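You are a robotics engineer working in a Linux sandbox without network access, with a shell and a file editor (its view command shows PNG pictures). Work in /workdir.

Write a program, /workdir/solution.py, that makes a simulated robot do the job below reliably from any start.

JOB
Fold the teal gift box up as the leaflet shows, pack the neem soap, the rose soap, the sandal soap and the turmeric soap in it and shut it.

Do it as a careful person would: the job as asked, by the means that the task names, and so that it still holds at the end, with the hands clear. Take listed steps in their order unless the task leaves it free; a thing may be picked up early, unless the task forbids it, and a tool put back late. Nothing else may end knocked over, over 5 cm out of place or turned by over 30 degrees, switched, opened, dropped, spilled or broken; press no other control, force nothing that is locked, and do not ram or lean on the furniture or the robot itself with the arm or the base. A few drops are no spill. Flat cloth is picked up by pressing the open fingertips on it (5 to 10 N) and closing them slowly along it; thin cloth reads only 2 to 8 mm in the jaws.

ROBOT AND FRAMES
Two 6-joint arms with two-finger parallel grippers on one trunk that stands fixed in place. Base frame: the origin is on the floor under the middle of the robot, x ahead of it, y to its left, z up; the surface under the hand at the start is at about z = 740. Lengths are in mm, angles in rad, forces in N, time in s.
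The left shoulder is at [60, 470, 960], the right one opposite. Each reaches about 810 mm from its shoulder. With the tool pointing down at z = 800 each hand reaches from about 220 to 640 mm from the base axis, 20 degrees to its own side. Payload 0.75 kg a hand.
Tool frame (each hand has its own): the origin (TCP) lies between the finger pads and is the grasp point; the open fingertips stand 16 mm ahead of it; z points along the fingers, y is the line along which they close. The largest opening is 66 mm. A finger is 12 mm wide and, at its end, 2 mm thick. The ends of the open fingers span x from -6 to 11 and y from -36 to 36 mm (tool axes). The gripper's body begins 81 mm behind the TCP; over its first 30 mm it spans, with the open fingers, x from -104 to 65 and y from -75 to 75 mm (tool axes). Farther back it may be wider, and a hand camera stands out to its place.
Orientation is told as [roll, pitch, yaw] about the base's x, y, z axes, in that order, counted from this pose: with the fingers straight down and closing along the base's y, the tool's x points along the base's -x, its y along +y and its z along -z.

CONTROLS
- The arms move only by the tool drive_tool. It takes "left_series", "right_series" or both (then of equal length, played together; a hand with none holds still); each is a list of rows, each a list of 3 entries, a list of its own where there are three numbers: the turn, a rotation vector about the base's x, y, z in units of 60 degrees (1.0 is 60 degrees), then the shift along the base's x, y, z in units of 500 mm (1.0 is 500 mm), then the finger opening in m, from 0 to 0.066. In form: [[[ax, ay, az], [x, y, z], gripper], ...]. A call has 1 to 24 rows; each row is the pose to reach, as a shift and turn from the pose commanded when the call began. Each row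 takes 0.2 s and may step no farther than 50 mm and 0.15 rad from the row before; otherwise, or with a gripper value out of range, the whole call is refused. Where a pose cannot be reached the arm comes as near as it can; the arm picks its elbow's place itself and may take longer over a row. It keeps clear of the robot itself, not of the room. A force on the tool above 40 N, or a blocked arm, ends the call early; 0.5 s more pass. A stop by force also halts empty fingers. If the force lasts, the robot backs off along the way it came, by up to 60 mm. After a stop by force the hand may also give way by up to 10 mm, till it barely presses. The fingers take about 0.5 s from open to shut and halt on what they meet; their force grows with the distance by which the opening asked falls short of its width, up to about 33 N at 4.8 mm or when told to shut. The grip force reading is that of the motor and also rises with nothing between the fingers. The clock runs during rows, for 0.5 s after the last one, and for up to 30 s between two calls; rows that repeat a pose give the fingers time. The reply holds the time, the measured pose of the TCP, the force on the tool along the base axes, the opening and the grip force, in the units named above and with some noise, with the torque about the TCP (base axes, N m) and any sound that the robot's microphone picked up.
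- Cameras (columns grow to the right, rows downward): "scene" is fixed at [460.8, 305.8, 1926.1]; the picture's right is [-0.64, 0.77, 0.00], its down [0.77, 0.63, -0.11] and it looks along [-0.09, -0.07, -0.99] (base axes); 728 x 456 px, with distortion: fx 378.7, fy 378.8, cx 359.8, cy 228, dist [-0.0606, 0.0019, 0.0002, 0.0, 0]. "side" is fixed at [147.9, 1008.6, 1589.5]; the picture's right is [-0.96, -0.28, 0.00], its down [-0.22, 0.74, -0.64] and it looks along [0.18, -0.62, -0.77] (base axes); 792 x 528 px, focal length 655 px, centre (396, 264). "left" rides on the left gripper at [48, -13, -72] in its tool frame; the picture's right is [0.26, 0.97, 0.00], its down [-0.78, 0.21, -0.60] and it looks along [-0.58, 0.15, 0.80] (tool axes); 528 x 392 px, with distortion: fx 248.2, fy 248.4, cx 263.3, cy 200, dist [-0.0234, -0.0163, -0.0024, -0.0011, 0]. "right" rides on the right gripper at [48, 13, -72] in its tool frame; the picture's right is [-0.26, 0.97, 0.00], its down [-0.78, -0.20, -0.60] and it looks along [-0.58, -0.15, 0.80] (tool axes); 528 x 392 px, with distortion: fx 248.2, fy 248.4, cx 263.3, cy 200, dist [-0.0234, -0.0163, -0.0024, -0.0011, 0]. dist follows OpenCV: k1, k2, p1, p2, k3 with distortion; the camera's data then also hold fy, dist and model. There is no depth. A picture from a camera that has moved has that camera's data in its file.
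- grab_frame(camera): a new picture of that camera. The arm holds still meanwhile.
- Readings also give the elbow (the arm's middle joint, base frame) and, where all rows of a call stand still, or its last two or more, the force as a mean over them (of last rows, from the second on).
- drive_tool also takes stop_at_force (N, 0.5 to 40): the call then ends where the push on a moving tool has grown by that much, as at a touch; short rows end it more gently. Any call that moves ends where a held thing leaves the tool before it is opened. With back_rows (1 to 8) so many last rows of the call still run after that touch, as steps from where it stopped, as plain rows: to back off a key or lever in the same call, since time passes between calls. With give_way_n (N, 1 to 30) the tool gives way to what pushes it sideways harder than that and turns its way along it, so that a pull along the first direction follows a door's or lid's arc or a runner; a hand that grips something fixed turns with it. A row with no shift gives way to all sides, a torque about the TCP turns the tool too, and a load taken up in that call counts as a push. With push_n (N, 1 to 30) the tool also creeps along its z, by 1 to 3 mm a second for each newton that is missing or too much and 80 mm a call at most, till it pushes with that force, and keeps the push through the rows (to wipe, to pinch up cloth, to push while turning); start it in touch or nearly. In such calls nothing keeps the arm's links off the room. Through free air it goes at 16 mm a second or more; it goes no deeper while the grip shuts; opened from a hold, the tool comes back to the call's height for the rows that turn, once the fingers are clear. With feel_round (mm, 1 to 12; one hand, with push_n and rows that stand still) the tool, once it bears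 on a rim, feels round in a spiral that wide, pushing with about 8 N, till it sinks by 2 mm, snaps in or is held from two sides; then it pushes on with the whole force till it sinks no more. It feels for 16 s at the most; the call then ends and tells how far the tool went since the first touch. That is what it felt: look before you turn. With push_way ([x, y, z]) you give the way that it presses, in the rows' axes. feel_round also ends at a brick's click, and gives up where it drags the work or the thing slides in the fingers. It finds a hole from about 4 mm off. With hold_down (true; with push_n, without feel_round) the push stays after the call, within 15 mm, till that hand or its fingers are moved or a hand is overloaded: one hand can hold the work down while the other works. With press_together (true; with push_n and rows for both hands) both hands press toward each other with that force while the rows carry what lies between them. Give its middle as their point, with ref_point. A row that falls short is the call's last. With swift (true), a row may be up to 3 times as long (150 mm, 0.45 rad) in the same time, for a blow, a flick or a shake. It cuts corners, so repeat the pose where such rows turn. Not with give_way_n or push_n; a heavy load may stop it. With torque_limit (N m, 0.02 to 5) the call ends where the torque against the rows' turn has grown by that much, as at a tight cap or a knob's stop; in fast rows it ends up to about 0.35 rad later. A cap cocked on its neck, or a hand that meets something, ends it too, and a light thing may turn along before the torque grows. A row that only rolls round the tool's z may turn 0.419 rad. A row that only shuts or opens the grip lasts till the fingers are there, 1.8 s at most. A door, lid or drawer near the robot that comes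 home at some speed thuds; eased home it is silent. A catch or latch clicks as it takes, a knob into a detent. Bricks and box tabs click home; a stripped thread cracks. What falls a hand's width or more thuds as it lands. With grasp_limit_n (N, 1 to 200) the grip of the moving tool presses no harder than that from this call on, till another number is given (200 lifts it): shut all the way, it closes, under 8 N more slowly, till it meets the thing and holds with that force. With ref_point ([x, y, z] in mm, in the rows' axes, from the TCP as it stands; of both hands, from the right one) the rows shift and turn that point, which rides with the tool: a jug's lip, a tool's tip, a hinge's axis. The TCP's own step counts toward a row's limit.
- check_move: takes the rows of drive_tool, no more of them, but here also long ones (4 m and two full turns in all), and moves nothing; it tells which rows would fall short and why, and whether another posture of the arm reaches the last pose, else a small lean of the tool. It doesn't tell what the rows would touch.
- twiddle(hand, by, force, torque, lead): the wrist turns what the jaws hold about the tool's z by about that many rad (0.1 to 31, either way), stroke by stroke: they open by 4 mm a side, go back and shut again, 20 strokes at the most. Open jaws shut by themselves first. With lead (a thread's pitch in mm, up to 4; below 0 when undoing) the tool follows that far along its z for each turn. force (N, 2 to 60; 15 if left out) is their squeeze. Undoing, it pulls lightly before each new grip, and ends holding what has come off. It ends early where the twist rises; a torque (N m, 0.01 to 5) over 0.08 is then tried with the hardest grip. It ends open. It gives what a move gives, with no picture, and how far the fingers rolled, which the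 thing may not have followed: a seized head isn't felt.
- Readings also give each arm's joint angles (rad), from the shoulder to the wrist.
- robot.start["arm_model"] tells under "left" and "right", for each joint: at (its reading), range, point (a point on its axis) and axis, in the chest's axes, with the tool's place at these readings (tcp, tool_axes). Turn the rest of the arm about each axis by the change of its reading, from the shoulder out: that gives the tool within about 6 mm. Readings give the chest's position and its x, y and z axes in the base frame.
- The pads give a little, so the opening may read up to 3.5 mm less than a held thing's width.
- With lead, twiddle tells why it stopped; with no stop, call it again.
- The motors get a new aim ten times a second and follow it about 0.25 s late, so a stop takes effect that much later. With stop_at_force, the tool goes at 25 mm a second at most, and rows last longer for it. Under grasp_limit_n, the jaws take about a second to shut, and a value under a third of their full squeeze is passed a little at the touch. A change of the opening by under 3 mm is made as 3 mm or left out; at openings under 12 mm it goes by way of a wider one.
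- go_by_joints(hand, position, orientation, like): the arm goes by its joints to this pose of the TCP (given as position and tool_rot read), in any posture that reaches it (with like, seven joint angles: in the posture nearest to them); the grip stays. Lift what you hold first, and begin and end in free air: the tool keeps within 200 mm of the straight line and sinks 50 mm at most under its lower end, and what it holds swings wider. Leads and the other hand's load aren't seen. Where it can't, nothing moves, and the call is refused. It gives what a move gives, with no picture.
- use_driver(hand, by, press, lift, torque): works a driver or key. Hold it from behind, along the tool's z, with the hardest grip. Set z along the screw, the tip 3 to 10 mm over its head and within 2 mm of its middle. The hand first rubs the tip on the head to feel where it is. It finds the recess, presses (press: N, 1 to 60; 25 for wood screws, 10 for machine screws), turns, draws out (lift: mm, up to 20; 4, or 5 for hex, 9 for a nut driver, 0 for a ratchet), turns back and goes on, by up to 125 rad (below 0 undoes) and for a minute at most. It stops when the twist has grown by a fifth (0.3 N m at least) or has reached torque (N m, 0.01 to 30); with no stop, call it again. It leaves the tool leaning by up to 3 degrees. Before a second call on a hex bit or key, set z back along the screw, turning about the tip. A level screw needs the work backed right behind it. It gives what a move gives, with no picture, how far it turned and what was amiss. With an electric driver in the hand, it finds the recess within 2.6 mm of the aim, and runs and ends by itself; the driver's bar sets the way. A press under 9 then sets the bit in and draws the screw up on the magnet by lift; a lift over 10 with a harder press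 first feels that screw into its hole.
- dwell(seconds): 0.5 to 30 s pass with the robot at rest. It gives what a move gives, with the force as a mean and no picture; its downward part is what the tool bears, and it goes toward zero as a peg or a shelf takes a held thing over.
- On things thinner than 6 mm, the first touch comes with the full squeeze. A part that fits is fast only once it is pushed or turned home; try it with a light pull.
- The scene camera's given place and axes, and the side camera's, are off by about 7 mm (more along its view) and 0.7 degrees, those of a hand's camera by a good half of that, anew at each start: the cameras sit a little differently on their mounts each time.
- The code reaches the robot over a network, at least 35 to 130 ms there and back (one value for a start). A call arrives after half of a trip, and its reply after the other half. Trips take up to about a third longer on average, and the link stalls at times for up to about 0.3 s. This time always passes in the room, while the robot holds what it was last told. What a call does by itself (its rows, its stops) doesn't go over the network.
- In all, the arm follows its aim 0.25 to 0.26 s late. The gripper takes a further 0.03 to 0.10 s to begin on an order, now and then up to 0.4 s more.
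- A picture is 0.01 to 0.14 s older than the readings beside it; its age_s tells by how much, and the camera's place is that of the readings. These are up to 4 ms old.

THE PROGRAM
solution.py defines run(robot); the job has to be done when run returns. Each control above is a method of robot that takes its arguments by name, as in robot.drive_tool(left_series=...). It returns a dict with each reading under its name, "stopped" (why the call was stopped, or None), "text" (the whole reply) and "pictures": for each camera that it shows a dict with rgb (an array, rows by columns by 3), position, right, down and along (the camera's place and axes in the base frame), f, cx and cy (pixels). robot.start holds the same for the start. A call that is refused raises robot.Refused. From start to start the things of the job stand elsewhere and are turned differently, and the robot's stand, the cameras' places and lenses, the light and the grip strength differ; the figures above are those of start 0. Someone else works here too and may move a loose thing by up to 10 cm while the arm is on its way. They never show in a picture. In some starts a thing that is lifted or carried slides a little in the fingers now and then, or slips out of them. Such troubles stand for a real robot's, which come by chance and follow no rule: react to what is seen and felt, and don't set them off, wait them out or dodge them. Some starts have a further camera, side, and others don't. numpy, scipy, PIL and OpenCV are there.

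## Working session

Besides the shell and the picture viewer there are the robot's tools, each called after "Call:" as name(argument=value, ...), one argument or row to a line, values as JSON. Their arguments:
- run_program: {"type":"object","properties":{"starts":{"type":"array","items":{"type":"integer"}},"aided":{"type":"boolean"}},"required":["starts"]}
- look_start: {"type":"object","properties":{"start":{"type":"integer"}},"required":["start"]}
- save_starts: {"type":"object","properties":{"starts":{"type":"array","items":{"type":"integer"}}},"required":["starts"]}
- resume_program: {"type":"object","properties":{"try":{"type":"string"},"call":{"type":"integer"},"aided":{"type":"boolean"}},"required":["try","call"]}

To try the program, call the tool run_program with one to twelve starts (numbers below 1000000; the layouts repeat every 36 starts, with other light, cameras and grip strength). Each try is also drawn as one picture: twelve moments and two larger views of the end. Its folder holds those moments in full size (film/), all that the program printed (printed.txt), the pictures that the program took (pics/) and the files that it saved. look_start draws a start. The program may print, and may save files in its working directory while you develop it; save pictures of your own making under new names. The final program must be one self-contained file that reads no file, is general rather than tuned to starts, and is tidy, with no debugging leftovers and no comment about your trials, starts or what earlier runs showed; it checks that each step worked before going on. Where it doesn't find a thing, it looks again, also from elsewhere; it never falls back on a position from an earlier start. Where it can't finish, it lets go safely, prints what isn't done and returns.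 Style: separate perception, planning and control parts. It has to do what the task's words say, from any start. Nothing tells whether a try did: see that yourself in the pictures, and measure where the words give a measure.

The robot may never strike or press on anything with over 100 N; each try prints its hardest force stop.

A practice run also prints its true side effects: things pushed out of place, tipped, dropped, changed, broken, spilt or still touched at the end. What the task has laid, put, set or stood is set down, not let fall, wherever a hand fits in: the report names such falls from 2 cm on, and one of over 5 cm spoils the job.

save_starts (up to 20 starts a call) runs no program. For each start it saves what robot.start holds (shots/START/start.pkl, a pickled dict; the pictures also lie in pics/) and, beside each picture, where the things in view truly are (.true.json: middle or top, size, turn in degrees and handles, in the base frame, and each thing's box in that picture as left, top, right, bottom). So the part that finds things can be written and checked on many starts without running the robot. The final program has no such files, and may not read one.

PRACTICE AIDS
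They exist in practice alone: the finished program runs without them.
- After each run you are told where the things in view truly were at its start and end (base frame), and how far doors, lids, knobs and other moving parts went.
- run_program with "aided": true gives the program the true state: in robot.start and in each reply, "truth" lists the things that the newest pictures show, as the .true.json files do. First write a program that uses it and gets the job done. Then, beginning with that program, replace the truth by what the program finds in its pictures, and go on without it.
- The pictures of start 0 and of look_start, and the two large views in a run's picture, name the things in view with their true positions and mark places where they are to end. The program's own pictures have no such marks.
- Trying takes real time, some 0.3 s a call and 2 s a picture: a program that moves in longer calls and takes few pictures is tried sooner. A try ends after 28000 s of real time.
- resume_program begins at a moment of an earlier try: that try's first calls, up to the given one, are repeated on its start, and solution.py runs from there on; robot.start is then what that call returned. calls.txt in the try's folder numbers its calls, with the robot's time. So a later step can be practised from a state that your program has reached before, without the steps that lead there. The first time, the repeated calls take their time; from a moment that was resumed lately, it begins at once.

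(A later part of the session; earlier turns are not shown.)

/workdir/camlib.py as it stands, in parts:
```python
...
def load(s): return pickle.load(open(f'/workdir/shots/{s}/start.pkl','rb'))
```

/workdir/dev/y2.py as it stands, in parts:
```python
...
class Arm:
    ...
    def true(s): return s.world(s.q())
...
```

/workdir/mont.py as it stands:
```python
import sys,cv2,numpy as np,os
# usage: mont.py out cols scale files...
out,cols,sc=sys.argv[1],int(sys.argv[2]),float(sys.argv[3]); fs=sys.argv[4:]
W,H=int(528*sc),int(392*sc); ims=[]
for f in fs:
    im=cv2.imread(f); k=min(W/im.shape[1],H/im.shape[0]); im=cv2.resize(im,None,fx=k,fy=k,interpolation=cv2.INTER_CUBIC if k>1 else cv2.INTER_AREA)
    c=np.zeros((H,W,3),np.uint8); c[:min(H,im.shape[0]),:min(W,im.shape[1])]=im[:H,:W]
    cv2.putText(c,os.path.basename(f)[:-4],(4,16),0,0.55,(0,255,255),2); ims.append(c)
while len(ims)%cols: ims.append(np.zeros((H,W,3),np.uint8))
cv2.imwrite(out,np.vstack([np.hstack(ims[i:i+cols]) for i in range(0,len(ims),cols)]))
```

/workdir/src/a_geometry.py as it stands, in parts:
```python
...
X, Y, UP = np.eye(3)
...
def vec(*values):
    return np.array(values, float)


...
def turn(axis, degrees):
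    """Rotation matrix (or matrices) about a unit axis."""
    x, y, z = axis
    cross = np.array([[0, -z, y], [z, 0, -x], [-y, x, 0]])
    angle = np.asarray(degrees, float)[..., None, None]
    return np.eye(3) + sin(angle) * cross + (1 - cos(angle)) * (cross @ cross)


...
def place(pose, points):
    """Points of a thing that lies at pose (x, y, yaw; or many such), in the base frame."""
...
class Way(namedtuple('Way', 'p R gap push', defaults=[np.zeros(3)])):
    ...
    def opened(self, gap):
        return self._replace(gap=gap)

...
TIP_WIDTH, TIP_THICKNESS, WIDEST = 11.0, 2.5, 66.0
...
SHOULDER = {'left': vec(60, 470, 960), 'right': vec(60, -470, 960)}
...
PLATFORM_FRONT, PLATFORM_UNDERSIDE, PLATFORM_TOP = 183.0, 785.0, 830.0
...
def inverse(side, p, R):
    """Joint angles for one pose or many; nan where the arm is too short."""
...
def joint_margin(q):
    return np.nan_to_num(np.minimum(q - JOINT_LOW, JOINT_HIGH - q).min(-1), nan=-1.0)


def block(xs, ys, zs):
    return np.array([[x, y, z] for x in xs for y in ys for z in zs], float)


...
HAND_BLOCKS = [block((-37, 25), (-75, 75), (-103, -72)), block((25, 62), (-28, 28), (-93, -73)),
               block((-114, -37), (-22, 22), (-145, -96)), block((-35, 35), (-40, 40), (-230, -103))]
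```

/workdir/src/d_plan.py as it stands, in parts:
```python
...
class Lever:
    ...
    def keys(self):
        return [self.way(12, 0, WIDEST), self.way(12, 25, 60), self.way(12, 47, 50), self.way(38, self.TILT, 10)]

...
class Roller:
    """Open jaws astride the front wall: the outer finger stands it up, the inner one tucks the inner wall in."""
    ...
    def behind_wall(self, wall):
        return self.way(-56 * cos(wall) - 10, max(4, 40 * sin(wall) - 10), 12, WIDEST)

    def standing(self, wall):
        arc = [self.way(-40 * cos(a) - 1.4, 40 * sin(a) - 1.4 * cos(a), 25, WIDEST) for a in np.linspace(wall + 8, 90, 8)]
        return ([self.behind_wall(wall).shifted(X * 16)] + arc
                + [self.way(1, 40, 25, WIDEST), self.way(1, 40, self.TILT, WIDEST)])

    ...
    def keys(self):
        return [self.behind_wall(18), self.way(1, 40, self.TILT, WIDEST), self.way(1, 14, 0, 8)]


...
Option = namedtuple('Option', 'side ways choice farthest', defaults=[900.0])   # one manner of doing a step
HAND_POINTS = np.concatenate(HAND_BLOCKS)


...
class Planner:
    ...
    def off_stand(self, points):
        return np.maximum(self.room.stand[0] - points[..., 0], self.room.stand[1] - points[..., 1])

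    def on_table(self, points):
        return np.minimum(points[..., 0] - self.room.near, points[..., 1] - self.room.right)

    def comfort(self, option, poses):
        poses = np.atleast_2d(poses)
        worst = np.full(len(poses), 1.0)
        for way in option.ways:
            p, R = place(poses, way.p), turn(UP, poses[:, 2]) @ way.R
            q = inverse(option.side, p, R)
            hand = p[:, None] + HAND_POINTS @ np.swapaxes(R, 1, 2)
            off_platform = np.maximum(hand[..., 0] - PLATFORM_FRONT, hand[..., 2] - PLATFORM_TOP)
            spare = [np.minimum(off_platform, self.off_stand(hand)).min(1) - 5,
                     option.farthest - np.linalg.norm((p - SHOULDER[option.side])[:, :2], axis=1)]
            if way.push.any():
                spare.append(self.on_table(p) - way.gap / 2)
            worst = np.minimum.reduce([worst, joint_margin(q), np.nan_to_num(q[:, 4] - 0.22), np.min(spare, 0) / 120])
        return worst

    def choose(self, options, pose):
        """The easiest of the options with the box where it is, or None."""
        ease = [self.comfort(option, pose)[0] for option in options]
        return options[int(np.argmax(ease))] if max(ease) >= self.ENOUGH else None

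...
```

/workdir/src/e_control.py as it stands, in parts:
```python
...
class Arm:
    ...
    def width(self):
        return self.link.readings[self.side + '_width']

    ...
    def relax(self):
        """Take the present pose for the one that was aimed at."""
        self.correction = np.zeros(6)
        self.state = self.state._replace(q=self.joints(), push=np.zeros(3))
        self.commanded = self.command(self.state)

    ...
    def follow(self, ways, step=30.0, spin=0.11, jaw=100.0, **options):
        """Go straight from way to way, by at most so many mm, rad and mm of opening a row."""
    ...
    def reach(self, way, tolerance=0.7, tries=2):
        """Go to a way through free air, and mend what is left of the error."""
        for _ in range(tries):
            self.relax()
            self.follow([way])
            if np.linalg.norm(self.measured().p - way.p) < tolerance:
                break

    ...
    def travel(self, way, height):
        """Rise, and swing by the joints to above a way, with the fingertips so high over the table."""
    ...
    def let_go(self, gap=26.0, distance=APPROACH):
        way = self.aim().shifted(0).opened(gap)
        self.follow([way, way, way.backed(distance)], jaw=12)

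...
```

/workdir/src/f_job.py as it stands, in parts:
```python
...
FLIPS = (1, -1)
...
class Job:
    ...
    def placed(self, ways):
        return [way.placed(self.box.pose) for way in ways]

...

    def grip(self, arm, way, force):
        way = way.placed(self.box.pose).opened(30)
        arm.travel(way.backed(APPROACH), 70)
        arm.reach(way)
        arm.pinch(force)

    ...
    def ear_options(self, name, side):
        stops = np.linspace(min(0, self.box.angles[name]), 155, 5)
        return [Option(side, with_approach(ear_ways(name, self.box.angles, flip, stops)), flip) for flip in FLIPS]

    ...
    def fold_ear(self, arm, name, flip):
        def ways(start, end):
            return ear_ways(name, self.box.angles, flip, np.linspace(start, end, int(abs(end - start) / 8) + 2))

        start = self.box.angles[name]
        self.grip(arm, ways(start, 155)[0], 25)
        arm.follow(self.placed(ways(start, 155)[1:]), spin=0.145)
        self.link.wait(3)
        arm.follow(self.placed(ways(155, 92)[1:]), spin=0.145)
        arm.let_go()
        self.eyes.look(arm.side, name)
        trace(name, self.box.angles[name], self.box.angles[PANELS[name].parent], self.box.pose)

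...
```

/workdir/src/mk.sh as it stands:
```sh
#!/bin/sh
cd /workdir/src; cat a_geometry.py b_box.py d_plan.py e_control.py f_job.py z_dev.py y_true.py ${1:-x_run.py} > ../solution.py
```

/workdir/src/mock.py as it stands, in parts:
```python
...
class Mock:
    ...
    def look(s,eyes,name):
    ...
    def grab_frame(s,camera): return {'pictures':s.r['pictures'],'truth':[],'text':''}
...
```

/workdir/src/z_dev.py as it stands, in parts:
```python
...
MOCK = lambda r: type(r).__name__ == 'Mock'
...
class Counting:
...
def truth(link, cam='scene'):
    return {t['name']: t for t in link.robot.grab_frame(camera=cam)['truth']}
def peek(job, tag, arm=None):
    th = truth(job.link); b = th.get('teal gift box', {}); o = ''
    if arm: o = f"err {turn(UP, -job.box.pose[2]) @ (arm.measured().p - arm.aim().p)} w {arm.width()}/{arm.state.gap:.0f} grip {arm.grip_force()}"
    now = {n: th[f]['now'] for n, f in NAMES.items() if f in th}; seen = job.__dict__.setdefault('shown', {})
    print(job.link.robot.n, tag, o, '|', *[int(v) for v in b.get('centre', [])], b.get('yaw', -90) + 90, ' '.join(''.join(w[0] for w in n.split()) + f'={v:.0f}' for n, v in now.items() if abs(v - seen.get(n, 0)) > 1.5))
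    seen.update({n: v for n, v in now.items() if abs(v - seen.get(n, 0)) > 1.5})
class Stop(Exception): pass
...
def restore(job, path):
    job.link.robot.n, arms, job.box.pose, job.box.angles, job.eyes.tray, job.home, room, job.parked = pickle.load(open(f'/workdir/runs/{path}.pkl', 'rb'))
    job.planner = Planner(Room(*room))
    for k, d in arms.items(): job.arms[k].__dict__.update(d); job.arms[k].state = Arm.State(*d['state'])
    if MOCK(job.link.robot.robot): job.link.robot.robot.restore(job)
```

```bash
cd /workdir/src && python3 - <<'E'
s=open('d_plan.py').read()
old=s[s.index("    def comfort(self, option, poses):"):s.index("    def choose(self, options, pose):")]
new='''    def comfort(self, option, poses):
        poses = np.atleast_2d(poses)
        worst, roll = np.full(len(poses), 1.0), None
        for way in option.ways:
            p, R = place(poses, way.p), turn(UP, poses[:, 2]) @ way.R
            q = inverse(option.side, p, R)
            hand = p[:, None] + hand_points(max(way.gap, 30)) @ np.swapaxes(R, 1, 2)
            off_platform = np.maximum(hand[..., 0] - PLATFORM_FRONT, hand[..., 2] - PLATFORM_TOP)
            spare = [np.minimum(off_platform, self.off_stand(hand)).min(1) + 3,
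                     option.farthest - np.linalg.norm((p - SHOULDER[option.side])[:, :2], axis=1)]
            if way.push.any():
                spare.append(self.on_table(p) - way.gap / 2)
            worst = np.minimum.reduce([worst, joint_margin(q), np.nan_to_num(q[:, 4] - 0.22), np.min(spare, 0) / 120])
            if roll is not None:   # the wrist cannot pass the end of its roll
                worst[np.abs(q[:, 5] - roll) > np.pi] = -1
            roll = q[:, 5]
        return worst

'''
s=s.replace(old,new)
s=s.replace("HAND_POINTS = np.concatenate(HAND_BLOCKS)\n","")
open('d_plan.py','w').write(s)
s=open('a_geometry.py').read()
s=s.rstrip('\n')+'''


def hand_points(gap):
    fingers = [block((-half, half), (-gap / 2 - thick, gap / 2 + thick), [z]) for z, half, thick in ((-20, 17, 17), (-50, 27, 26))]
    return np.concatenate(HAND_BLOCKS + fingers)
'''
open('a_geometry.py','w').write(s)
s=open('f_job.py').read()
s=s.replace("stops = np.linspace(min(0, self.box.angles[name]), 155, 5)","stops = np.linspace(np.clip(self.box.angles[name], -12, 0), 152, 5)")
s=s.replace("start = self.box.angles[name]\n        self.grip(arm, ways(start, 155)[0], 25)","start = max(-12, self.box.angles[name])\n        self.grip(arm, ways(start, 155)[0], 25, 38)")
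s=s.replace("155)","152)").replace("ways(155,","ways(152,")
s=s.replace("def grip(self, arm, way, force):\n        way = way.placed(self.box.pose).opened(30)","def grip(self, arm, way, force, gap=30):\n        way = way.placed(self.box.pose).opened(gap)")
open('f_job.py','w').write(s)
E
sh mk.sh && python3 mock.py 9 2>&1 | tail -32
```

```text
carried left [360.   0.  90.] [360.   0.  90.]
right front ear 87 88.0 [360.   0.  90.]
left front ear 87 88.1 [360.   0.  90.]
right back ear 87 88.0 [360.   0.  90.]
left back ear 87 88.1 [360.   0.  90.]
KEPT ears 174
inner wall 0.7 [360.   0.  90.]
carried right [330. -70. 100.] [330. -70. 100.]
  closed 6.4
  tilted 20.0
inner wall 24.4 [330. -70. 100.]
198   bent  | 0 
inner wall 44.4 [330. -70. 100.]
207   bent  | 0 
inner wall 75.4 [330. -70. 100.]
216   bent  | 0 
inner wall 92.4 [330. -70. 100.]
KEPT creased 218
carried right [340. -30.  90.] [340. -30.  90.]
239 raised  | 0 
245 standing err [ 0. -0.  1.] w 66.0/66 grip 0.0 | 0 
247 tuck err [ -4.   2. -14.] w 38.0/38 grip 0.0 | 0 
249 tuck err [ 4.  2. -9.] w 35.0/35 grip 0.0 | 0 
251 tuck err [ 4.  2. -9.] w 31.0/31 grip 0.0 | 0 
253 tuck err [ 4.  2. -9.] w 25.0/25 grip 0.0 | 0 
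255 tuck err [ -2.   3. -13.] w 16.0/16 grip 0.0 | 0 
257 click err [ -1.   2. -10.] w 0.0/0 grip 0.0 | 0 
261 front  | 0 
KEPT front 261
mock ok 9 117 calls 271 s
```

Call:
resume_program(
  try="041_start9",
  call=122,
  aided=true,
)

```text
start 9: the program ran to its end; ended at 618 s after 188 calls; force stops 2, the hardest at 40 N; side effects: soap dish was pushed out of place; picture: runs/042_start9/film.png
truly, at the start (base frame, mm): teal gift box middle [342.0, 49.0, 741.0], turned -95.0 degrees; neem soap middle [480.0, -239.0, 754.0], turned -100.0 degrees; teal gift box inside top [344.0, 49.0, 743.0], turned -95.0 degrees; rose soap middle [399.0, -220.0, 754.0], turned -105.0 degrees; sandal soap middle [457.0, -340.0, 754.0], turned -107.0 degrees; turmeric soap middle [375.0, -321.0, 754.0], turned -101.0 degrees; teal gift box back wall middle [433.0, 41.0, 741.0], turned to 0.0 degrees (shut 90.0, open 0.0); guest soap tray middle [428.0, -280.0, 747.0], turned 167.0 degrees; teal gift box right side middle [331.0, -76.0, 741.0], turned to 0.0 degrees (shut 90.0, open 0.0); teal gift box front wall middle [252.0, 56.0, 741.0], turned to -0.0 degrees (shut 90.0, open 0.0); teal gift box right back ear middle [421.0, -84.0, 741.0], turned to 0.0 degrees (shut 90.0, open 0.0); teal gift box wall top middle [224.0, 59.0, 741.0], turned to -0.0 degrees (shut 90.0, open 0.0); teal gift box right front ear middle [239.0, -68.0, 741.0], turned to -0.0 degrees (shut 90.0, open 0.0); teal gift box left side middle [353.0, 174.0, 741.0], turned to -0.0 degrees (shut 90.0, open 0.0); teal gift box inner wall middle [198.0, 61.0, 741.0], turned to 0.0 degrees (shut 90.0, open 0.0); teal gift box lid middle [518.0, 34.0, 741.0], turned to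 0.0 degrees (shut 90.0, open 0.0)
truly, at the end (base frame, mm): teal gift box middle [335.0, -32.0, 742.0], turned 0.0 degrees; neem soap middle [519.0, -335.0, 754.0], turned -101.0 degrees; teal gift box inside top [335.0, -31.0, 743.0], turned 0.0 degrees; rose soap middle [437.0, -316.0, 754.0], turned -106.0 degrees; sandal soap middle [495.0, -437.0, 754.0], turned -108.0 degrees; turmeric soap middle [413.0, -417.0, 754.0], turned -102.0 degrees; teal gift box back wall middle [336.0, 58.0, 742.0], turned to 0.0 degrees (shut 90.0, open 0.0); teal gift box right back ear middle [411.0, 33.0, 766.0], turned to 85.2 degrees (shut 90.0, open 0.0); teal gift box left back ear middle [261.0, 34.0, 765.0], turned to 83.8 degrees (shut 90.0, open 0.0); teal gift box inner wall middle [335.0, -101.0, 791.0], turned to 27.4 degrees (shut 90.0, open 0.0); teal gift box right side middle [437.0, -33.0, 766.0], turned to 88.6 degrees (shut 90.0, open 0.0); teal gift box left side middle [234.0, -32.0, 766.0], turned to 90.3 degrees (shut 90.0, open 0.0); teal gift box front wall middle [335.0, -114.0, 761.0], turned to 52.1 degrees (shut 90.0, open 0.0); teal gift box right front ear middle [408.0, -98.0, 766.0], turned to 86.3 degrees (shut 90.0, open 0.0); teal gift box left front ear middle [263.0, -96.0, 765.0], turned to 87.6 degrees (shut 90.0, open 0.0); teal gift box wall top middle [335.0, -126.0, 782.0], turned to 84.3 degrees (shut 90.0, open 0.0)
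truly, parts that move: teal gift box back wall turns from 90 (shut) to 0 (open) degrees: 0 at the start, -0.5 to 0.3 on the way, 0 at the end; teal gift box right side turns from 90 (shut) to 0 (open) degrees: 0 at the start, 0 to 150.9 on the way, 88.6 at the end; teal gift box front wall turns from 90 (shut) to 0 (open) degrees: -0 at the start, -3.8 to 90.6 on the way, 52.1 at the end; teal gift box right back ear turns from 90 (shut) to 0 (open) degrees: 0 at the start, -37 to 150.8 on the way, 85.2 at the end; teal gift box wall top turns from 90 (shut) to 0 (open) degrees: -0 at the start, -0.2 to 154.9 on the way, 84.3 at the end; teal gift box right front ear turns from 90 (shut) to 0 (open) degrees: -0 at the start, -36.6 to 148 on the way, 86.3 at the end; teal gift box left side turns from 90 (shut) to 0 (open) degrees: -0 at the start, -0 to 157.6 on the way, 90.3 at the end; teal gift box inner wall turns from 90 (shut) to 0 (open) degrees: 0 at the start, -3.1 to 58.3 on the way, 27.4 at the end
carried left [360.   0.  90.] [361.   3.  91.]
carried left [360. -30.  95.] [357. -28.  96.]
right front ear 84.6 88.2 [357. -28.  96.]
left front ear 85.6 89.1 [358. -28.  96.]
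carried left [400.   0. 115.] [397.   3. 116.]
right back ear 86.0 87.4 [394.   2. 117.]
left back ear 84.6 89.4 [394.   2. 118.]
KEPT ears 194
inner wall 0.0 [394.   2. 118.]
carried right [330. -70. 100.] [333. -66. 100.]
  closed 12.2
  tilted 19.4
inner wall 7.4 [334. -51. 100.]
  closed 11.8
  tilted 48.6
inner wall 19.7 [322. -29. 101.]
232   bent  | 320 -16 741 101.0 wt=52 iw=8 ls=89 lfe=85 lbe=84 rs=87 rfe=84 rbe=85
inner wall 28.6 [320. -16. 101.]
carried right [330. -70. 100.] [332. -67. 101.]
249   bent  | 333 -68 742 100.0 wt=124 iw=5
inner wall 69.9 [341. -62. 101.]
259   bent  | 340 -65 742 101.0 wt=155 lfe=96 rfe=96
inner wall 91.8 [340. -56. 101.]
KEPT creased 262
carried right [340. -30.  90.] [336. -32.  91.]
286 raised  | 337 -32 741 91.0 fw=22 wt=91 iw=-0 lfe=86 rfe=84
293 standing err [-4. -1. -5.] w 66.1/66 grip 0.2 | 337 -32 741 91.0 fw=90 wt=83 lfe=92 rfe=100
295 tuck err [-3. -0. -3.] w 38.8/38 grip 0.7 | 337 -32 741 91.0 rfe=97
297 tuck err [-3.  0.  1.] w 35.0/35 grip 3.0 | 337 -32 741 91.0 wt=89 iw=2 rs=89
299 tuck err [-2.  0.  7.] w 32.3/31 grip 5.3 | 337 -32 741 91.0 wt=97 iw=7 rfe=93
301 tuck err [ 0. -1. 14.] w 30.4/25 grip 9.6 | 337 -32 741 91.0 wt=99 iw=14
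303 tuck err [ 3. -1. 14.] w 27.7/16 grip 8.3 | 337 -32 741 91.0 iw=31
305 click err [ 2. -2. 14.] w 16.7/0 grip 30.6 | 337 -31 741 91.0 iw=58 lfe=90 rfe=90
310 front  | 335 -32 742 90.0 fw=52 wt=84 iw=27 lfe=88 rfe=86
stopped
```

```bash
cd /workdir/src && cat >> z_dev.py <<'E'
def anew(job, n):
    """After restore, at a later call of the same try."""
    job.link.robot.n = n; job.parked = set()
    for a in job.arms.values():
        a.state = a.state._replace(gap=min(WIDEST, a.width()), heading=np.zeros(6)); a.relax()
    job.eyes.look()
E
sed -i 's/grip {arm.grip_force()}"/grip {arm.grip_force()} F {turn(UP, -job.box.pose[2]) @ job.link.readings[arm.side + '"'_force'"']}"/' z_dev.py
cat > x_run.py <<'E'
def run(robot):
    job = Job(Counting(robot))
    restore(job, '042_start9/creased'); anew(job, 286)
    arm = job.arms['right']
    if MOCK(robot): job.box.pose = vec(337, -32, 91); job.box.angles['front wall'] = 22
    roller = job.planner.choose([Option('right', Roller(flip).keys(), Roller(flip)) for flip in FLIPS], job.box.pose).choice
    wall = job.box.angles['front wall']; P = job.placed
    start = roller.behind_wall(wall).placed(job.box.pose)
    arm.travel(start, 100); arm.reach(start); peek(job, 'start', arm)
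    ways = P(roller.standing(wall))
    for part in (ways[:6], ways[6:7], ways[7:8], ways[8:9], ways[9:]):
        arm.follow(part, step=10); peek(job, 'up', arm)
    job.link.robot.grab_frame(camera='side'); job.link.robot.grab_frame(camera='right')
    for row in ((40, 38, 40), (39, 15, 38), (32, 5, 36), (26, 0, 33), (20, 0, 30), (14, 0, 27), (8, 0, 25)):
        way = roller.way(1, *row).placed(job.box.pose)
        arm.follow([way], jaw=3, step=4, spin=0.06, grasp_limit_n=200); peek(job, f'tuck{row}', arm)
    job.link.robot.grab_frame(camera='side'); job.link.robot.grab_frame(camera='right')
    for gap in (21, 17, 13, 8, 0):
        arm.follow([roller.way(1, 8, 0, max(gap, 9)).placed(job.box.pose).opened(gap)] * 2); peek(job, f'shut', arm)
    job.link.robot.grab_frame(camera='side'); job.link.robot.grab_frame(camera='right')
    arm.let_go(24, 60); peek(job, 'free', arm)
E
sh mk.sh && python3 mock.py 9 2>&1 | tail -3
```

```text
328 shut err [ 3. -6. 17.] w 0.0/0 grip 0.0 F [-0. -1. -0.] | 0 
332 free err [ 4. -7. 21.] w 24.0/24 grip 0.0 F [-0. -1. -0.] | 0 
mock ok 9 21 calls 24 s
```

Call:
resume_program(
  try="042_start9",
  call=286,
  aided=true,
)

```text
start 9: the program ran to its end; ended at 623 s after 49 calls; force stops 1, the hardest at 40 N; side effects: soap dish was pushed out of place; picture: runs/043_start9/film.png
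truly, at the start (base frame, mm): teal gift box middle [342.0, 49.0, 741.0], turned -95.0 degrees; neem soap middle [480.0, -239.0, 754.0], turned -100.0 degrees; teal gift box inside top [344.0, 49.0, 743.0], turned -95.0 degrees; rose soap middle [399.0, -220.0, 754.0], turned -105.0 degrees; sandal soap middle [457.0, -340.0, 754.0], turned -107.0 degrees; turmeric soap middle [375.0, -321.0, 754.0], turned -101.0 degrees; teal gift box back wall middle [433.0, 41.0, 741.0], turned to 0.0 degrees (shut 90.0, open 0.0); guest soap tray middle [428.0, -280.0, 747.0], turned 167.0 degrees; teal gift box right side middle [331.0, -76.0, 741.0], turned to 0.0 degrees (shut 90.0, open 0.0); teal gift box front wall middle [252.0, 56.0, 741.0], turned to -0.0 degrees (shut 90.0, open 0.0); teal gift box right back ear middle [421.0, -84.0, 741.0], turned to 0.0 degrees (shut 90.0, open 0.0); teal gift box wall top middle [224.0, 59.0, 741.0], turned to -0.0 degrees (shut 90.0, open 0.0); teal gift box right front ear middle [239.0, -68.0, 741.0], turned to -0.0 degrees (shut 90.0, open 0.0); teal gift box left side middle [353.0, 174.0, 741.0], turned to -0.0 degrees (shut 90.0, open 0.0); teal gift box inner wall middle [198.0, 61.0, 741.0], turned to 0.0 degrees (shut 90.0, open 0.0); teal gift box lid middle [518.0, 34.0, 741.0], turned to 0.0 degrees (shut 90.0, open 0.0)
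truly, at the end (base frame, mm): teal gift box middle [336.0, -34.0, 742.0], turned 1.0 degrees; neem soap middle [519.0, -335.0, 754.0], turned -101.0 degrees; teal gift box inside top [336.0, -32.0, 743.0], turned 1.0 degrees; rose soap middle [437.0, -316.0, 754.0], turned -106.0 degrees; sandal soap middle [495.0, -437.0, 754.0], turned -108.0 degrees; turmeric soap middle [413.0, -417.0, 754.0], turned -102.0 degrees; teal gift box inner wall middle [337.0, -103.0, 790.0], turned to 31.7 degrees (shut 90.0, open 0.0); teal gift box back wall middle [335.0, 57.0, 742.0], turned to -0.1 degrees (shut 90.0, open 0.0); teal gift box wall top middle [337.0, -128.0, 782.0], turned to 81.5 degrees (shut 90.0, open 0.0); teal gift box right back ear middle [410.0, 32.0, 766.0], turned to 85.1 degrees (shut 90.0, open 0.0); teal gift box front wall middle [337.0, -116.0, 761.0], turned to 52.2 degrees (shut 90.0, open 0.0); teal gift box left back ear middle [260.0, 31.0, 765.0], turned to 83.7 degrees (shut 90.0, open 0.0); teal gift box right side middle [438.0, -33.0, 766.0], turned to 88.7 degrees (shut 90.0, open 0.0); teal gift box left side middle [234.0, -35.0, 766.0], turned to 90.5 degrees (shut 90.0, open 0.0); teal gift box lid middle [333.0, 142.0, 742.0], turned to 0.1 degrees (shut 90.0, open 0.0); teal gift box right lid wing middle [448.0, 147.0, 742.0], turned to 0.4 degrees (shut 90.0, open 0.0)
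truly, parts that move: teal gift box back wall turns from 90 (shut) to 0 (open) degrees: 0 at the start, -0.5 to 0.5 on the way, -0.1 at the end; teal gift box right side turns from 90 (shut) to 0 (open) degrees: 0 at the start, 0 to 91.6 on the way, 88.7 at the end; teal gift box front wall turns from 90 (shut) to 0 (open) degrees: -0 at the start, -3.8 to 90.7 on the way, 52.2 at the end; teal gift box right back ear turns from 90 (shut) to 0 (open) degrees: 0 at the start, -14.4 to 150.8 on the way, 85.1 at the end; teal gift box wall top turns from 90 (shut) to 0 (open) degrees: -0 at the start, -0.2 to 154.9 on the way, 81.5 at the end; teal gift box right front ear turns from 90 (shut) to 0 (open) degrees: -0 at the start, -14.2 to 148 on the way, 104.7 at the end; teal gift box left side turns from 90 (shut) to 0 (open) degrees: -0 at the start, -0 to 90.6 on the way, 90.5 at the end; teal gift box inner wall turns from 90 (shut) to 0 (open) degrees: 0 at the start, -3.1 to 63 on the way, 31.7 at the end
292 start err [-0. -1. -1.] w 66.1/66 grip 0.0 F [-10.  11.   6.] | 337 -32 741 91.0 fw=22 wt=91 ls=89 lfe=86 lbe=84 rs=86 rfe=84 rbe=85
294 up err [-4. -2. -8.] w 66.1/66 grip 0.1 F [-7.  4. -9.] | 337 -32 741 91.0 fw=56
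296 up err [-4. -1. -6.] w 66.1/66 grip 0.2 F [-15.  11.  -0.] | 337 -32 742 91.0 fw=66 lfe=87 rfe=86
298 up err [-4. -2. -5.] w 66.1/66 grip 0.2 F [-17.  13.   3.] | 337 -32 741 91.0 fw=75 wt=89 rfe=90
300 up err [-4. -1. -5.] w 66.1/66 grip 0.2 F [-17.  12.   2.] | 337 -32 741 91.0 fw=86 wt=85 lfe=91 rfe=100
302 up err [-3. -3. -7.] w 66.1/66 grip 0.0 F [  6. -12.  -8.] | 337 -32 741 91.0 fw=91 wt=83 lfe=96 rfe=105
306 tuck(40, 38, 40) err [-3. -2. -5.] w 40.7/40 grip 0.5 F [ 0. -2.  4.] | 337 -32 741 91.0 
308 tuck(39, 15, 38) err [-3. -2. -1.] w 38.4/38 grip 1.5 F [-16.  10.   2.] | 337 -32 741 91.0 wt=91 iw=2 lfe=92 rs=90
310 tuck(32, 5, 36) err [-3. -4.  3.] w 36.5/36 grip 3.3 F [-21.  14.  10.] | 337 -32 741 91.0 wt=99 iw=10 ls=90 rs=92
312 tuck(26, 0, 33) err [-2. -4.  7.] w 34.6/33 grip 5.0 F [-22.  13.  13.] | 337 -32 741 91.0 iw=19
314 tuck(20, 0, 30) err [-3. -5.  8.] w 30.8/30 grip 6.1 F [-10.   4.  15.] | 337 -32 741 91.0 iw=35
317 tuck(14, 0, 27) err [-2. -5.  3.] w 26.2/27 grip 5.4 F [-19.  10.   3.] | 338 -31 742 91.0 iw=52 lfe=90
319 tuck(8, 0, 25) err [ 3. -5.  8.] w 25.8/25 grip 4.3 F [ 2. -5.  8.] | 337 -26 741 91.0 
323 shut err [ 5. -4.  8.] w 22.4/21 grip 8.5 F [ 4. -2. -5.] | 337 -24 742 91.0 iw=58
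325 shut err [ 6. -4.  8.] w 20.9/17 grip 19.5 F [ 16. -11.  -3.] | 337 -24 741 91.0 fw=89 iw=61
327 shut err [ 7. -3.  8.] w 20.5/13 grip 31.6 F [ 17. -12.  -5.] | 336 -26 742 91.0 
329 shut err [ 7. -3.  8.] w 20.5/8 grip 31.3 F [ 17. -12.  -5.] | 336 -27 742 91.0 wt=97 iw=62
331 shut err [ 7. -3.  8.] w 20.5/0 grip 30.5 F [ 15. -11.  -4.] | 336 -27 742 91.0 
335 free err [ 2. -3.  4.] w 25.1/24 grip 0.0 F [ -1.   2. -10.] | 336 -34 742 91.0 fw=52 wt=82 iw=32 rs=89
```

```bash
cd /workdir/runs/043_start9 && ls pics | grep -v scene | grep png | tr '\n' ' '; f=$(ls pics/*side.png | tail -1); r=$(ls pics/*right.png | tail -1); python3 - "$f" "$r" <<'E'
import sys,cv2,numpy as np
a=cv2.imread(sys.argv[1]); b=cv2.imread(sys.argv[2]); print(a.shape,b.shape)
b=cv2.resize(b,None,fx=1.6,fy=1.6,interpolation=cv2.INTER_CUBIC); a=cv2.resize(a,None,fx=b.shape[0]/a.shape[0],fy=b.shape[0]/a.shape[0])
cv2.imwrite('/tmp/v.png',np.hstack([a[:b.shape[0]],b]))
E
```

```text
351_side.png 352_right.png 368_side.png 369_right.png 380_side.png 381_right.png (528, 792, 3) (392, 528, 3)
```

View /tmp/v.png

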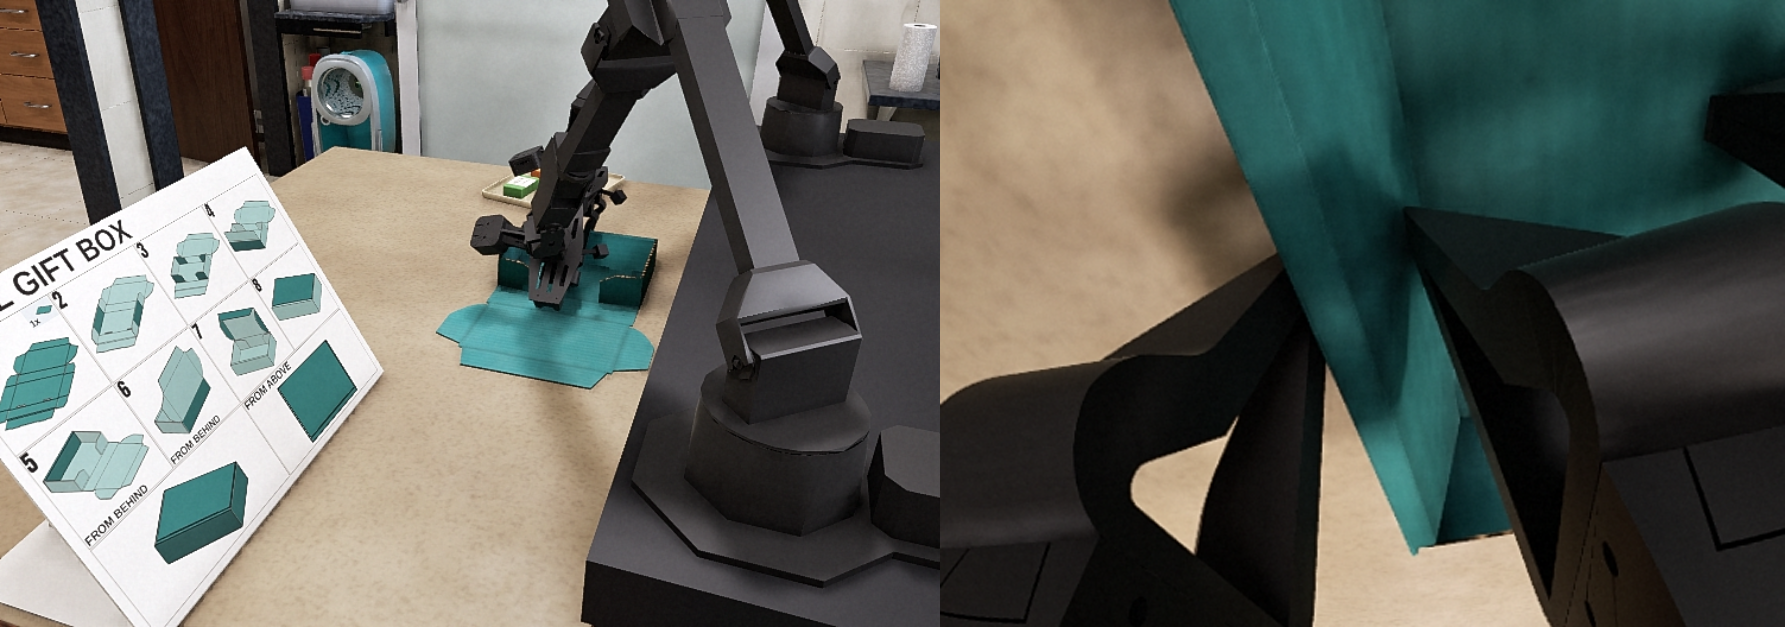

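```bash
cd /workdir && python3 - <<'E'
import json,glob
seen={}
for f in glob.glob('shots/9/pics/*.true.json'):
    for t in json.load(open(f))['things']: seen[t['name']]=t
for n,t in seen.items():
    if any(k in n for k in ('inner','top','front wall','flap','wing','front ear')) or n=='teal gift box': print({k:v for k,v in t.items() if k not in('box',)})
E
python3 - <<'E'
import cv2,numpy as np
a=cv2.imread('/workdir/runs/043_start9/pics/380_side.png')
b=cv2.imread('/workdir/shots/9/pics/000_left.png')
c=cv2.resize(a[125:470,0:330],None,fx=3,fy=3,interpolation=cv2.INTER_CUBIC); d=cv2.resize(b,None,fx=1035/392,fy=1035/392,interpolation=cv2.INTER_CUBIC)[:1035,:1000]
cv2.imwrite('/tmp/v.png',np.hstack([c,d]))
E
```

```text
{'name': 'teal gift box', 'centre': [342.0, 49.0, 741.0], 'size': [203.0, 133.0, 3.0], 'yaw': -95.0, 'tilt': 0, 'foot_top_z': [740.0, 743.0]}
{'name': 'teal gift box front wall', 'centre': [252.0, 56.0, 741.0], 'moves': 'turns', 'axis': [0.09, 1.0, 0.0], 'pivot': [276.0, 54.0, 741.0], 'now': -0.0, 'shut_open': [90.0, 0.0]}
{'name': 'teal gift box wall top', 'centre': [224.0, 59.0, 741.0], 'moves': 'turns', 'axis': [0.09, 1.0, 0.0], 'pivot': [228.0, 59.0, 741.0], 'now': -0.0, 'shut_open': [90.0, 0.0]}
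{'name': 'teal gift box right front ear', 'centre': [239.0, -68.0, 741.0], 'handles': [[217.0, -62.0, 741.0]], 'moves': 'turns', 'axis': [0.09, 1.0, 0.0], 'pivot': [268.0, -72.0, 741.0], 'now': -0.0, 'shut_open': [90.0, 0.0]}
{'name': 'teal gift box inner wall', 'centre': [198.0, 61.0, 741.0], 'handles': [[182.0, 62.0, 741.0]], 'moves': 'turns', 'axis': [0.09, 1.0, 0.0], 'pivot': [221.0, 59.0, 741.0], 'now': 0.0, 'shut_open': [90.0, 0.0]}
```

View /tmp/v.png

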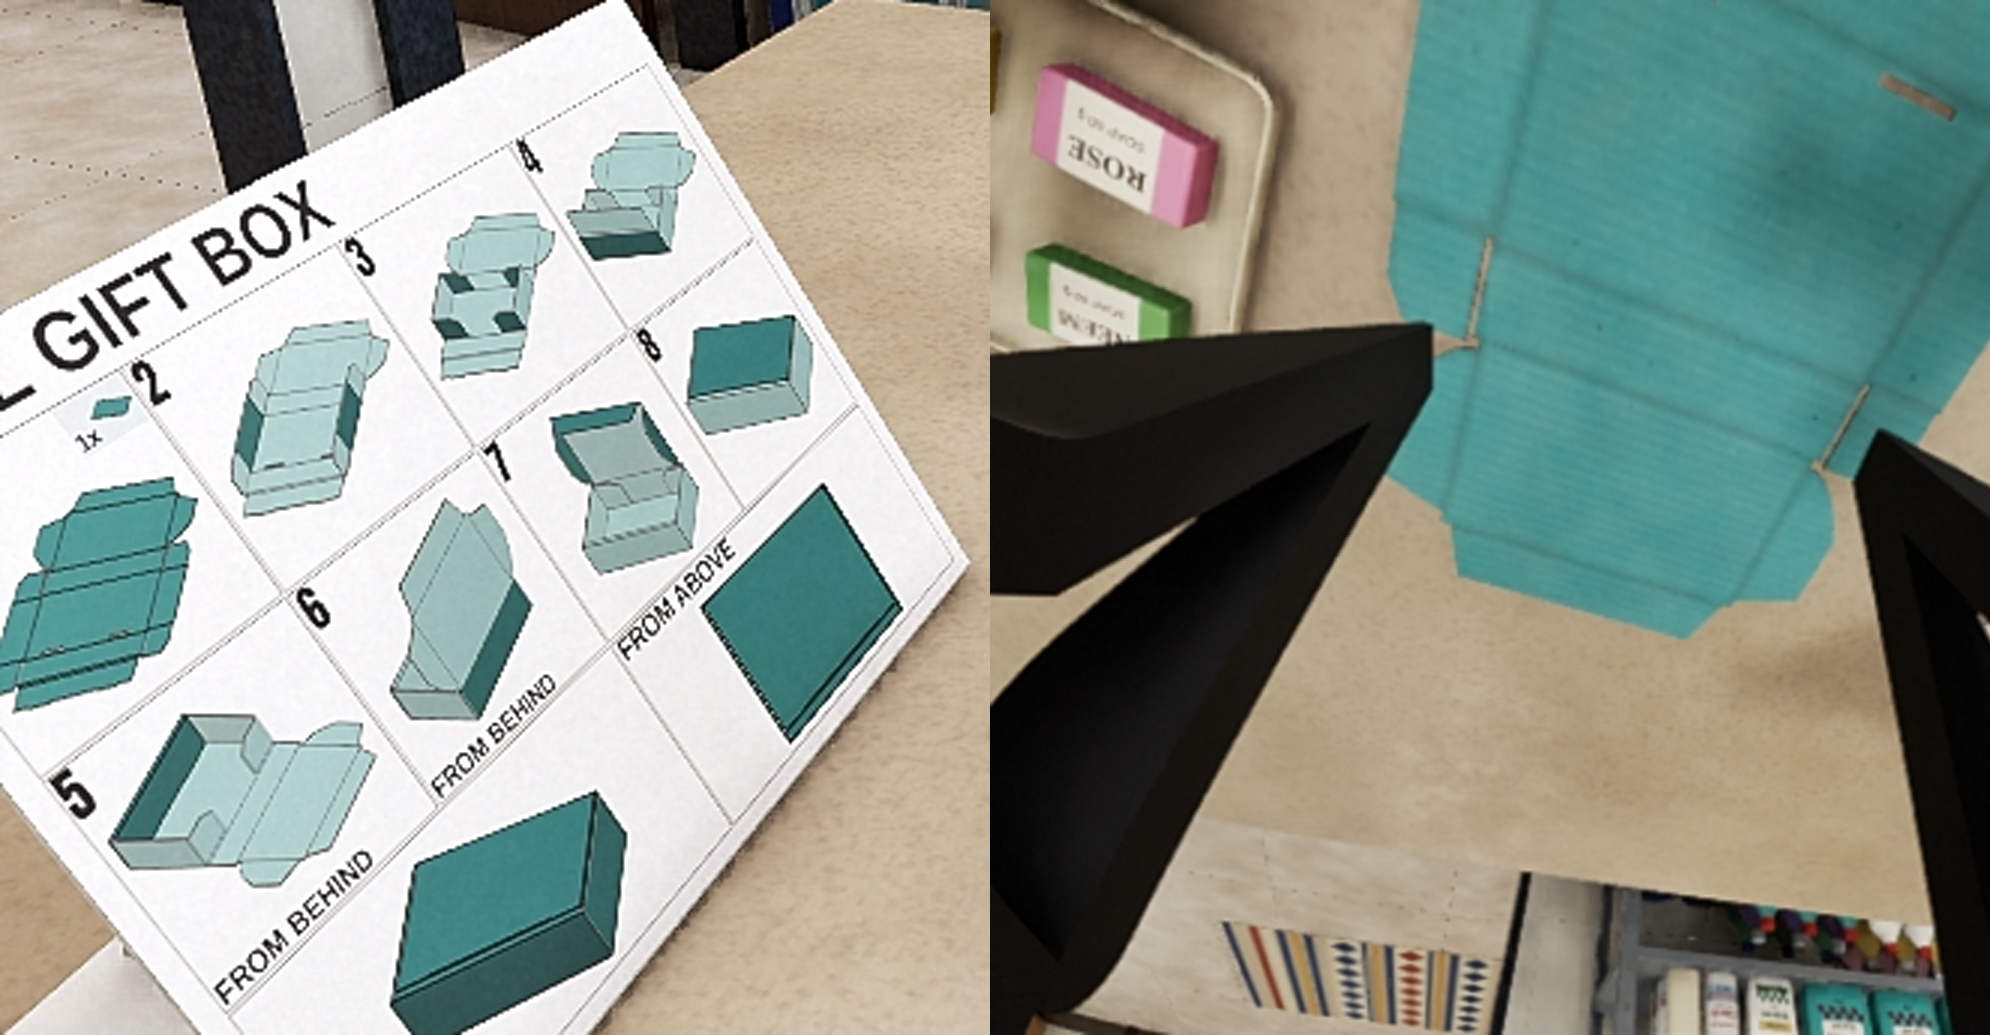

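```bash
cd /workdir/src && sed -i "s/f'={v:.0f}' for n, v in now.items() if abs(v - seen.get(n, 0)) > 1.5))/f'={v:.0f}' for n, v in now.items() if abs(v - seen.get(n, 0)) > 0.9))/; s/seen.update({n: v for n, v in now.items() if abs(v - seen.get(n, 0)) > 1.5})/seen.update({n: v for n, v in now.items() if abs(v - seen.get(n, 0)) > 0.9})/" z_dev.py
python3 - <<'E'
s=open('z_dev.py').read()
s=s.replace("th = truth(job.link); b = th.get('teal gift box', {}); o = ''","th = truth(job.link); o = ''\n    for cam in getattr(job, 'also', ()): th.update(truth(job.link, cam))\n    b = th.get('teal gift box', {})")
open('z_dev.py','w').write(s)
E
cat > x_run.py <<'E'
def run(robot):
    job = Job(Counting(robot))
    restore(job, '042_start9/creased'); anew(job, 286)
    arm = job.arms['right']
    if MOCK(robot): job.box.pose = vec(337, -32, 91); job.box.angles['front wall'] = 22
    roller = job.planner.choose([Option('right', Roller(flip).keys(), Roller(flip)) for flip in FLIPS], job.box.pose).choice
    wall = job.box.angles['front wall']; P = job.placed
    start = roller.behind_wall(wall).placed(job.box.pose)
    arm.travel(start, 100); arm.reach(start)
    arm.follow(P(roller.standing(wall)), step=10); job.also = ['left']
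    for row in ((40, 38, 40), (39, 15, 38), (32, 5, 36), (26, 0, 33), (20, 0, 30), (14, 0, 27)):
        way = roller.way(1, *row).placed(job.box.pose)
        arm.follow([way], jaw=3, step=4, spin=0.06, grasp_limit_n=200)
    peek(job, 'tucked', arm)
    arm.follow(P([roller.way(-2, 6, 0, 26)]), step=3); peek(job, 'deep', arm)
    arm.follow(P([roller.way(-2, 6, 0, 20).opened(0)] * 2), grasp_limit_n=15); peek(job, 'pinch', arm)
    for tilt in (6, 12, 18):
        arm.follow(P([roller.way(-2, 8, tilt, 18).opened(0)]), spin=0.04); peek(job, f'tilt {tilt}', arm)
    arm.follow(P([roller.way(-2, 8, 18, 16).opened(0)] * 2), grasp_limit_n=200); peek(job, f'hard', arm)
    for tilt in (10, 0):
        arm.follow(P([roller.way(-2, 8, tilt, 12).opened(0)]), spin=0.04); peek(job, f'tilt {tilt}', arm)
    arm.let_go(24, 60); peek(job, 'free', arm)
E
sh mk.sh && python3 mock.py 9 2>&1 | tail -1
```

```text
mock ok 9 19 calls 26 s
```

Call:
resume_program(
  try="042_start9",
  call=286,
  aided=true,
)

```text
start 9: the program ran to its end; ended at 626 s after 43 calls; force stops 0; side effects: soap dish was pushed out of place; picture: runs/044_start9/film.png
truly, at the start (base frame, mm): teal gift box middle [342.0, 49.0, 741.0], turned -95.0 degrees; neem soap middle [480.0, -239.0, 754.0], turned -100.0 degrees; teal gift box inside top [344.0, 49.0, 743.0], turned -95.0 degrees; rose soap middle [399.0, -220.0, 754.0], turned -105.0 degrees; sandal soap middle [457.0, -340.0, 754.0], turned -107.0 degrees; turmeric soap middle [375.0, -321.0, 754.0], turned -101.0 degrees; teal gift box back wall middle [433.0, 41.0, 741.0], turned to 0.0 degrees (shut 90.0, open 0.0); guest soap tray middle [428.0, -280.0, 747.0], turned 167.0 degrees; teal gift box right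 side middle [331.0, -76.0, 741.0], turned to 0.0 degrees (shut 90.0, open 0.0); teal gift box front wall middle [252.0, 56.0, 741.0], turned to -0.0 degrees (shut 90.0, open 0.0); teal gift box right back ear middle [421.0, -84.0, 741.0], turned to 0.0 degrees (shut 90.0, open 0.0); teal gift box wall top middle [224.0, 59.0, 741.0], turned to -0.0 degrees (shut 90.0, open 0.0); teal gift box right front ear middle [239.0, -68.0, 741.0], turned to -0.0 degrees (shut 90.0, open 0.0); teal gift box left side middle [353.0, 174.0, 741.0], turned to -0.0 degrees (shut 90.0, open 0.0); teal gift box inner wall middle [198.0, 61.0, 741.0], turned to 0.0 degrees (shut 90.0, open 0.0); teal gift box lid middle [518.0, 34.0, 741.0], turned to 0.0 degrees (shut 90.0, open 0.0)
truly, at the end (base frame, mm): teal gift box middle [333.0, -41.0, 742.0], turned 1.0 degrees; neem soap middle [519.0, -335.0, 754.0], turned -101.0 degrees; teal gift box inside top [333.0, -39.0, 743.0], turned 1.0 degrees; rose soap middle [437.0, -316.0, 754.0], turned -106.0 degrees; sandal soap middle [495.0, -437.0, 754.0], turned -108.0 degrees; turmeric soap middle [413.0, -417.0, 754.0], turned -102.0 degrees; teal gift box inner wall middle [335.0, -109.0, 790.0], turned to 32.6 degrees (shut 90.0, open 0.0); teal gift box back wall middle [332.0, 50.0, 742.0], turned to -0.2 degrees (shut 90.0, open 0.0); teal gift box wall top middle [335.0, -134.0, 782.0], turned to 80.8 degrees (shut 90.0, open 0.0); teal gift box right back ear middle [407.0, 26.0, 766.0], turned to 85.2 degrees (shut 90.0, open 0.0); teal gift box front wall middle [335.0, -122.0, 761.0], turned to 52.3 degrees (shut 90.0, open 0.0); teal gift box left back ear middle [258.0, 24.0, 765.0], turned to 83.8 degrees (shut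 90.0, open 0.0); teal gift box right front ear middle [407.0, -105.0, 766.0], turned to 86.5 degrees (shut 90.0, open 0.0); teal gift box left front ear middle [262.0, -106.0, 765.0], turned to 87.7 degrees (shut 90.0, open 0.0); teal gift box right side middle [435.0, -39.0, 766.0], turned to 88.9 degrees (shut 90.0, open 0.0); teal gift box lid middle [331.0, 135.0, 742.0], turned to 0.1 degrees (shut 90.0, open 0.0)
truly, parts that move: teal gift box back wall turns from 90 (shut) to 0 (open) degrees: 0 at the start, -0.3 to 1.1 on the way, -0.2 at the end; teal gift box right side turns from 90 (shut) to 0 (open) degrees: 0 at the start, 0 to 90.6 on the way, 88.9 at the end; teal gift box front wall turns from 90 (shut) to 0 (open) degrees: -0 at the start, -0 to 90.7 on the way, 52.3 at the end; teal gift box right back ear turns from 90 (shut) to 0 (open) degrees: 0 at the start, 0 to 85.2 on the way, 85.2 at the end; teal gift box wall top turns from 90 (shut) to 0 (open) degrees: -0 at the start, -0 to 99.1 on the way, 80.8 at the end; teal gift box right front ear turns from 90 (shut) to 0 (open) degrees: -0 at the start, -0 to 102.9 on the way, 86.5 at the end; teal gift box left side turns from 90 (shut) to 0 (open) degrees: -0 at the start, -0 to 90.5 on the way, 90.5 at the end; teal gift box inner wall turns from 90 (shut) to 0 (open) degrees: 0 at the start, -0.4 to 62.8 on the way, 32.6 at the end
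301 tucked err [-2. -4.  4.] w 27.7/27 grip 4.3 F [-19.  10.   1.] | 338 -32 743 91.0 fw=90 wt=98 iw=50 bw=1 ls=90 lfe=90 lbe=84 rs=91 rfe=90 rbe=85
305 deep err [ 1. -4.  7.] w 25.5/26 grip 1.9 F [ 7. -5.  8.] | 337 -30 741 91.0 iw=56 bw=-0
308 pinch err [ 3. -3.  7.] w 23.6/0 grip 15.6 F [ 8. -5. -4.] | 337 -30 742 91.0 iw=58
311 tilt 6 err [ 1. -3.  5.] w 21.7/0 grip 13.7 F [ 14. -10.  -4.] | 336 -32 742 91.0 fw=89 iw=61
314 tilt 12 err [ 0. -3.  5.] w 20.9/0 grip 15.5 F [ 12. -10.  -5.] | 336 -33 742 91.0 wt=98
317 tilt 18 err [ 0. -3.  5.] w 20.5/0 grip 14.6 F [ 13. -12.  -4.] | 336 -33 742 91.0 
320 hard err [ 1. -3.  6.] w 20.1/0 grip 31.8 F [ 9. -6. -7.] | 336 -33 742 91.0 iw=62
323 tilt 10 err [ 1. -3.  8.] w 19.8/0 grip 29.2 F [-13.  11.   7.] | 336 -34 741 91.0 
326 tilt 0 err [ 2. -3. 10.] w 19.4/0 grip 28.9 F [-13.  10.   7.] | 336 -33 741 91.0 wt=96
329 free err [-1. -1. -2.] w 23.6/24 grip 0.0 F [-2.  1. -9.] | 333 -41 742 91.0 fw=52 wt=81 iw=33 lfe=88 rs=89 rfe=87
```

```bash
cd /workdir/runs/044_start9 && ls pics | grep png | tr '\n' ' '; python3 ../../mont.py /tmp/v.png 2 1.7 $(ls pics/*left.png | sed -n '2p;4p;8p;11p')
```

```text
335_scene.png 336_scene.png 349_scene.png 350_left.png 353_scene.png 354_left.png 356_scene.png 357_left.png 359_scene.png 360_left.png 362_scene.png 363_left.png 365_scene.png 366_left.png 368_scene.png 369_left.png 371_scene.png 372_left.png 374_scene.png 375_left.png 377_scene.png 378_left.png 
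```

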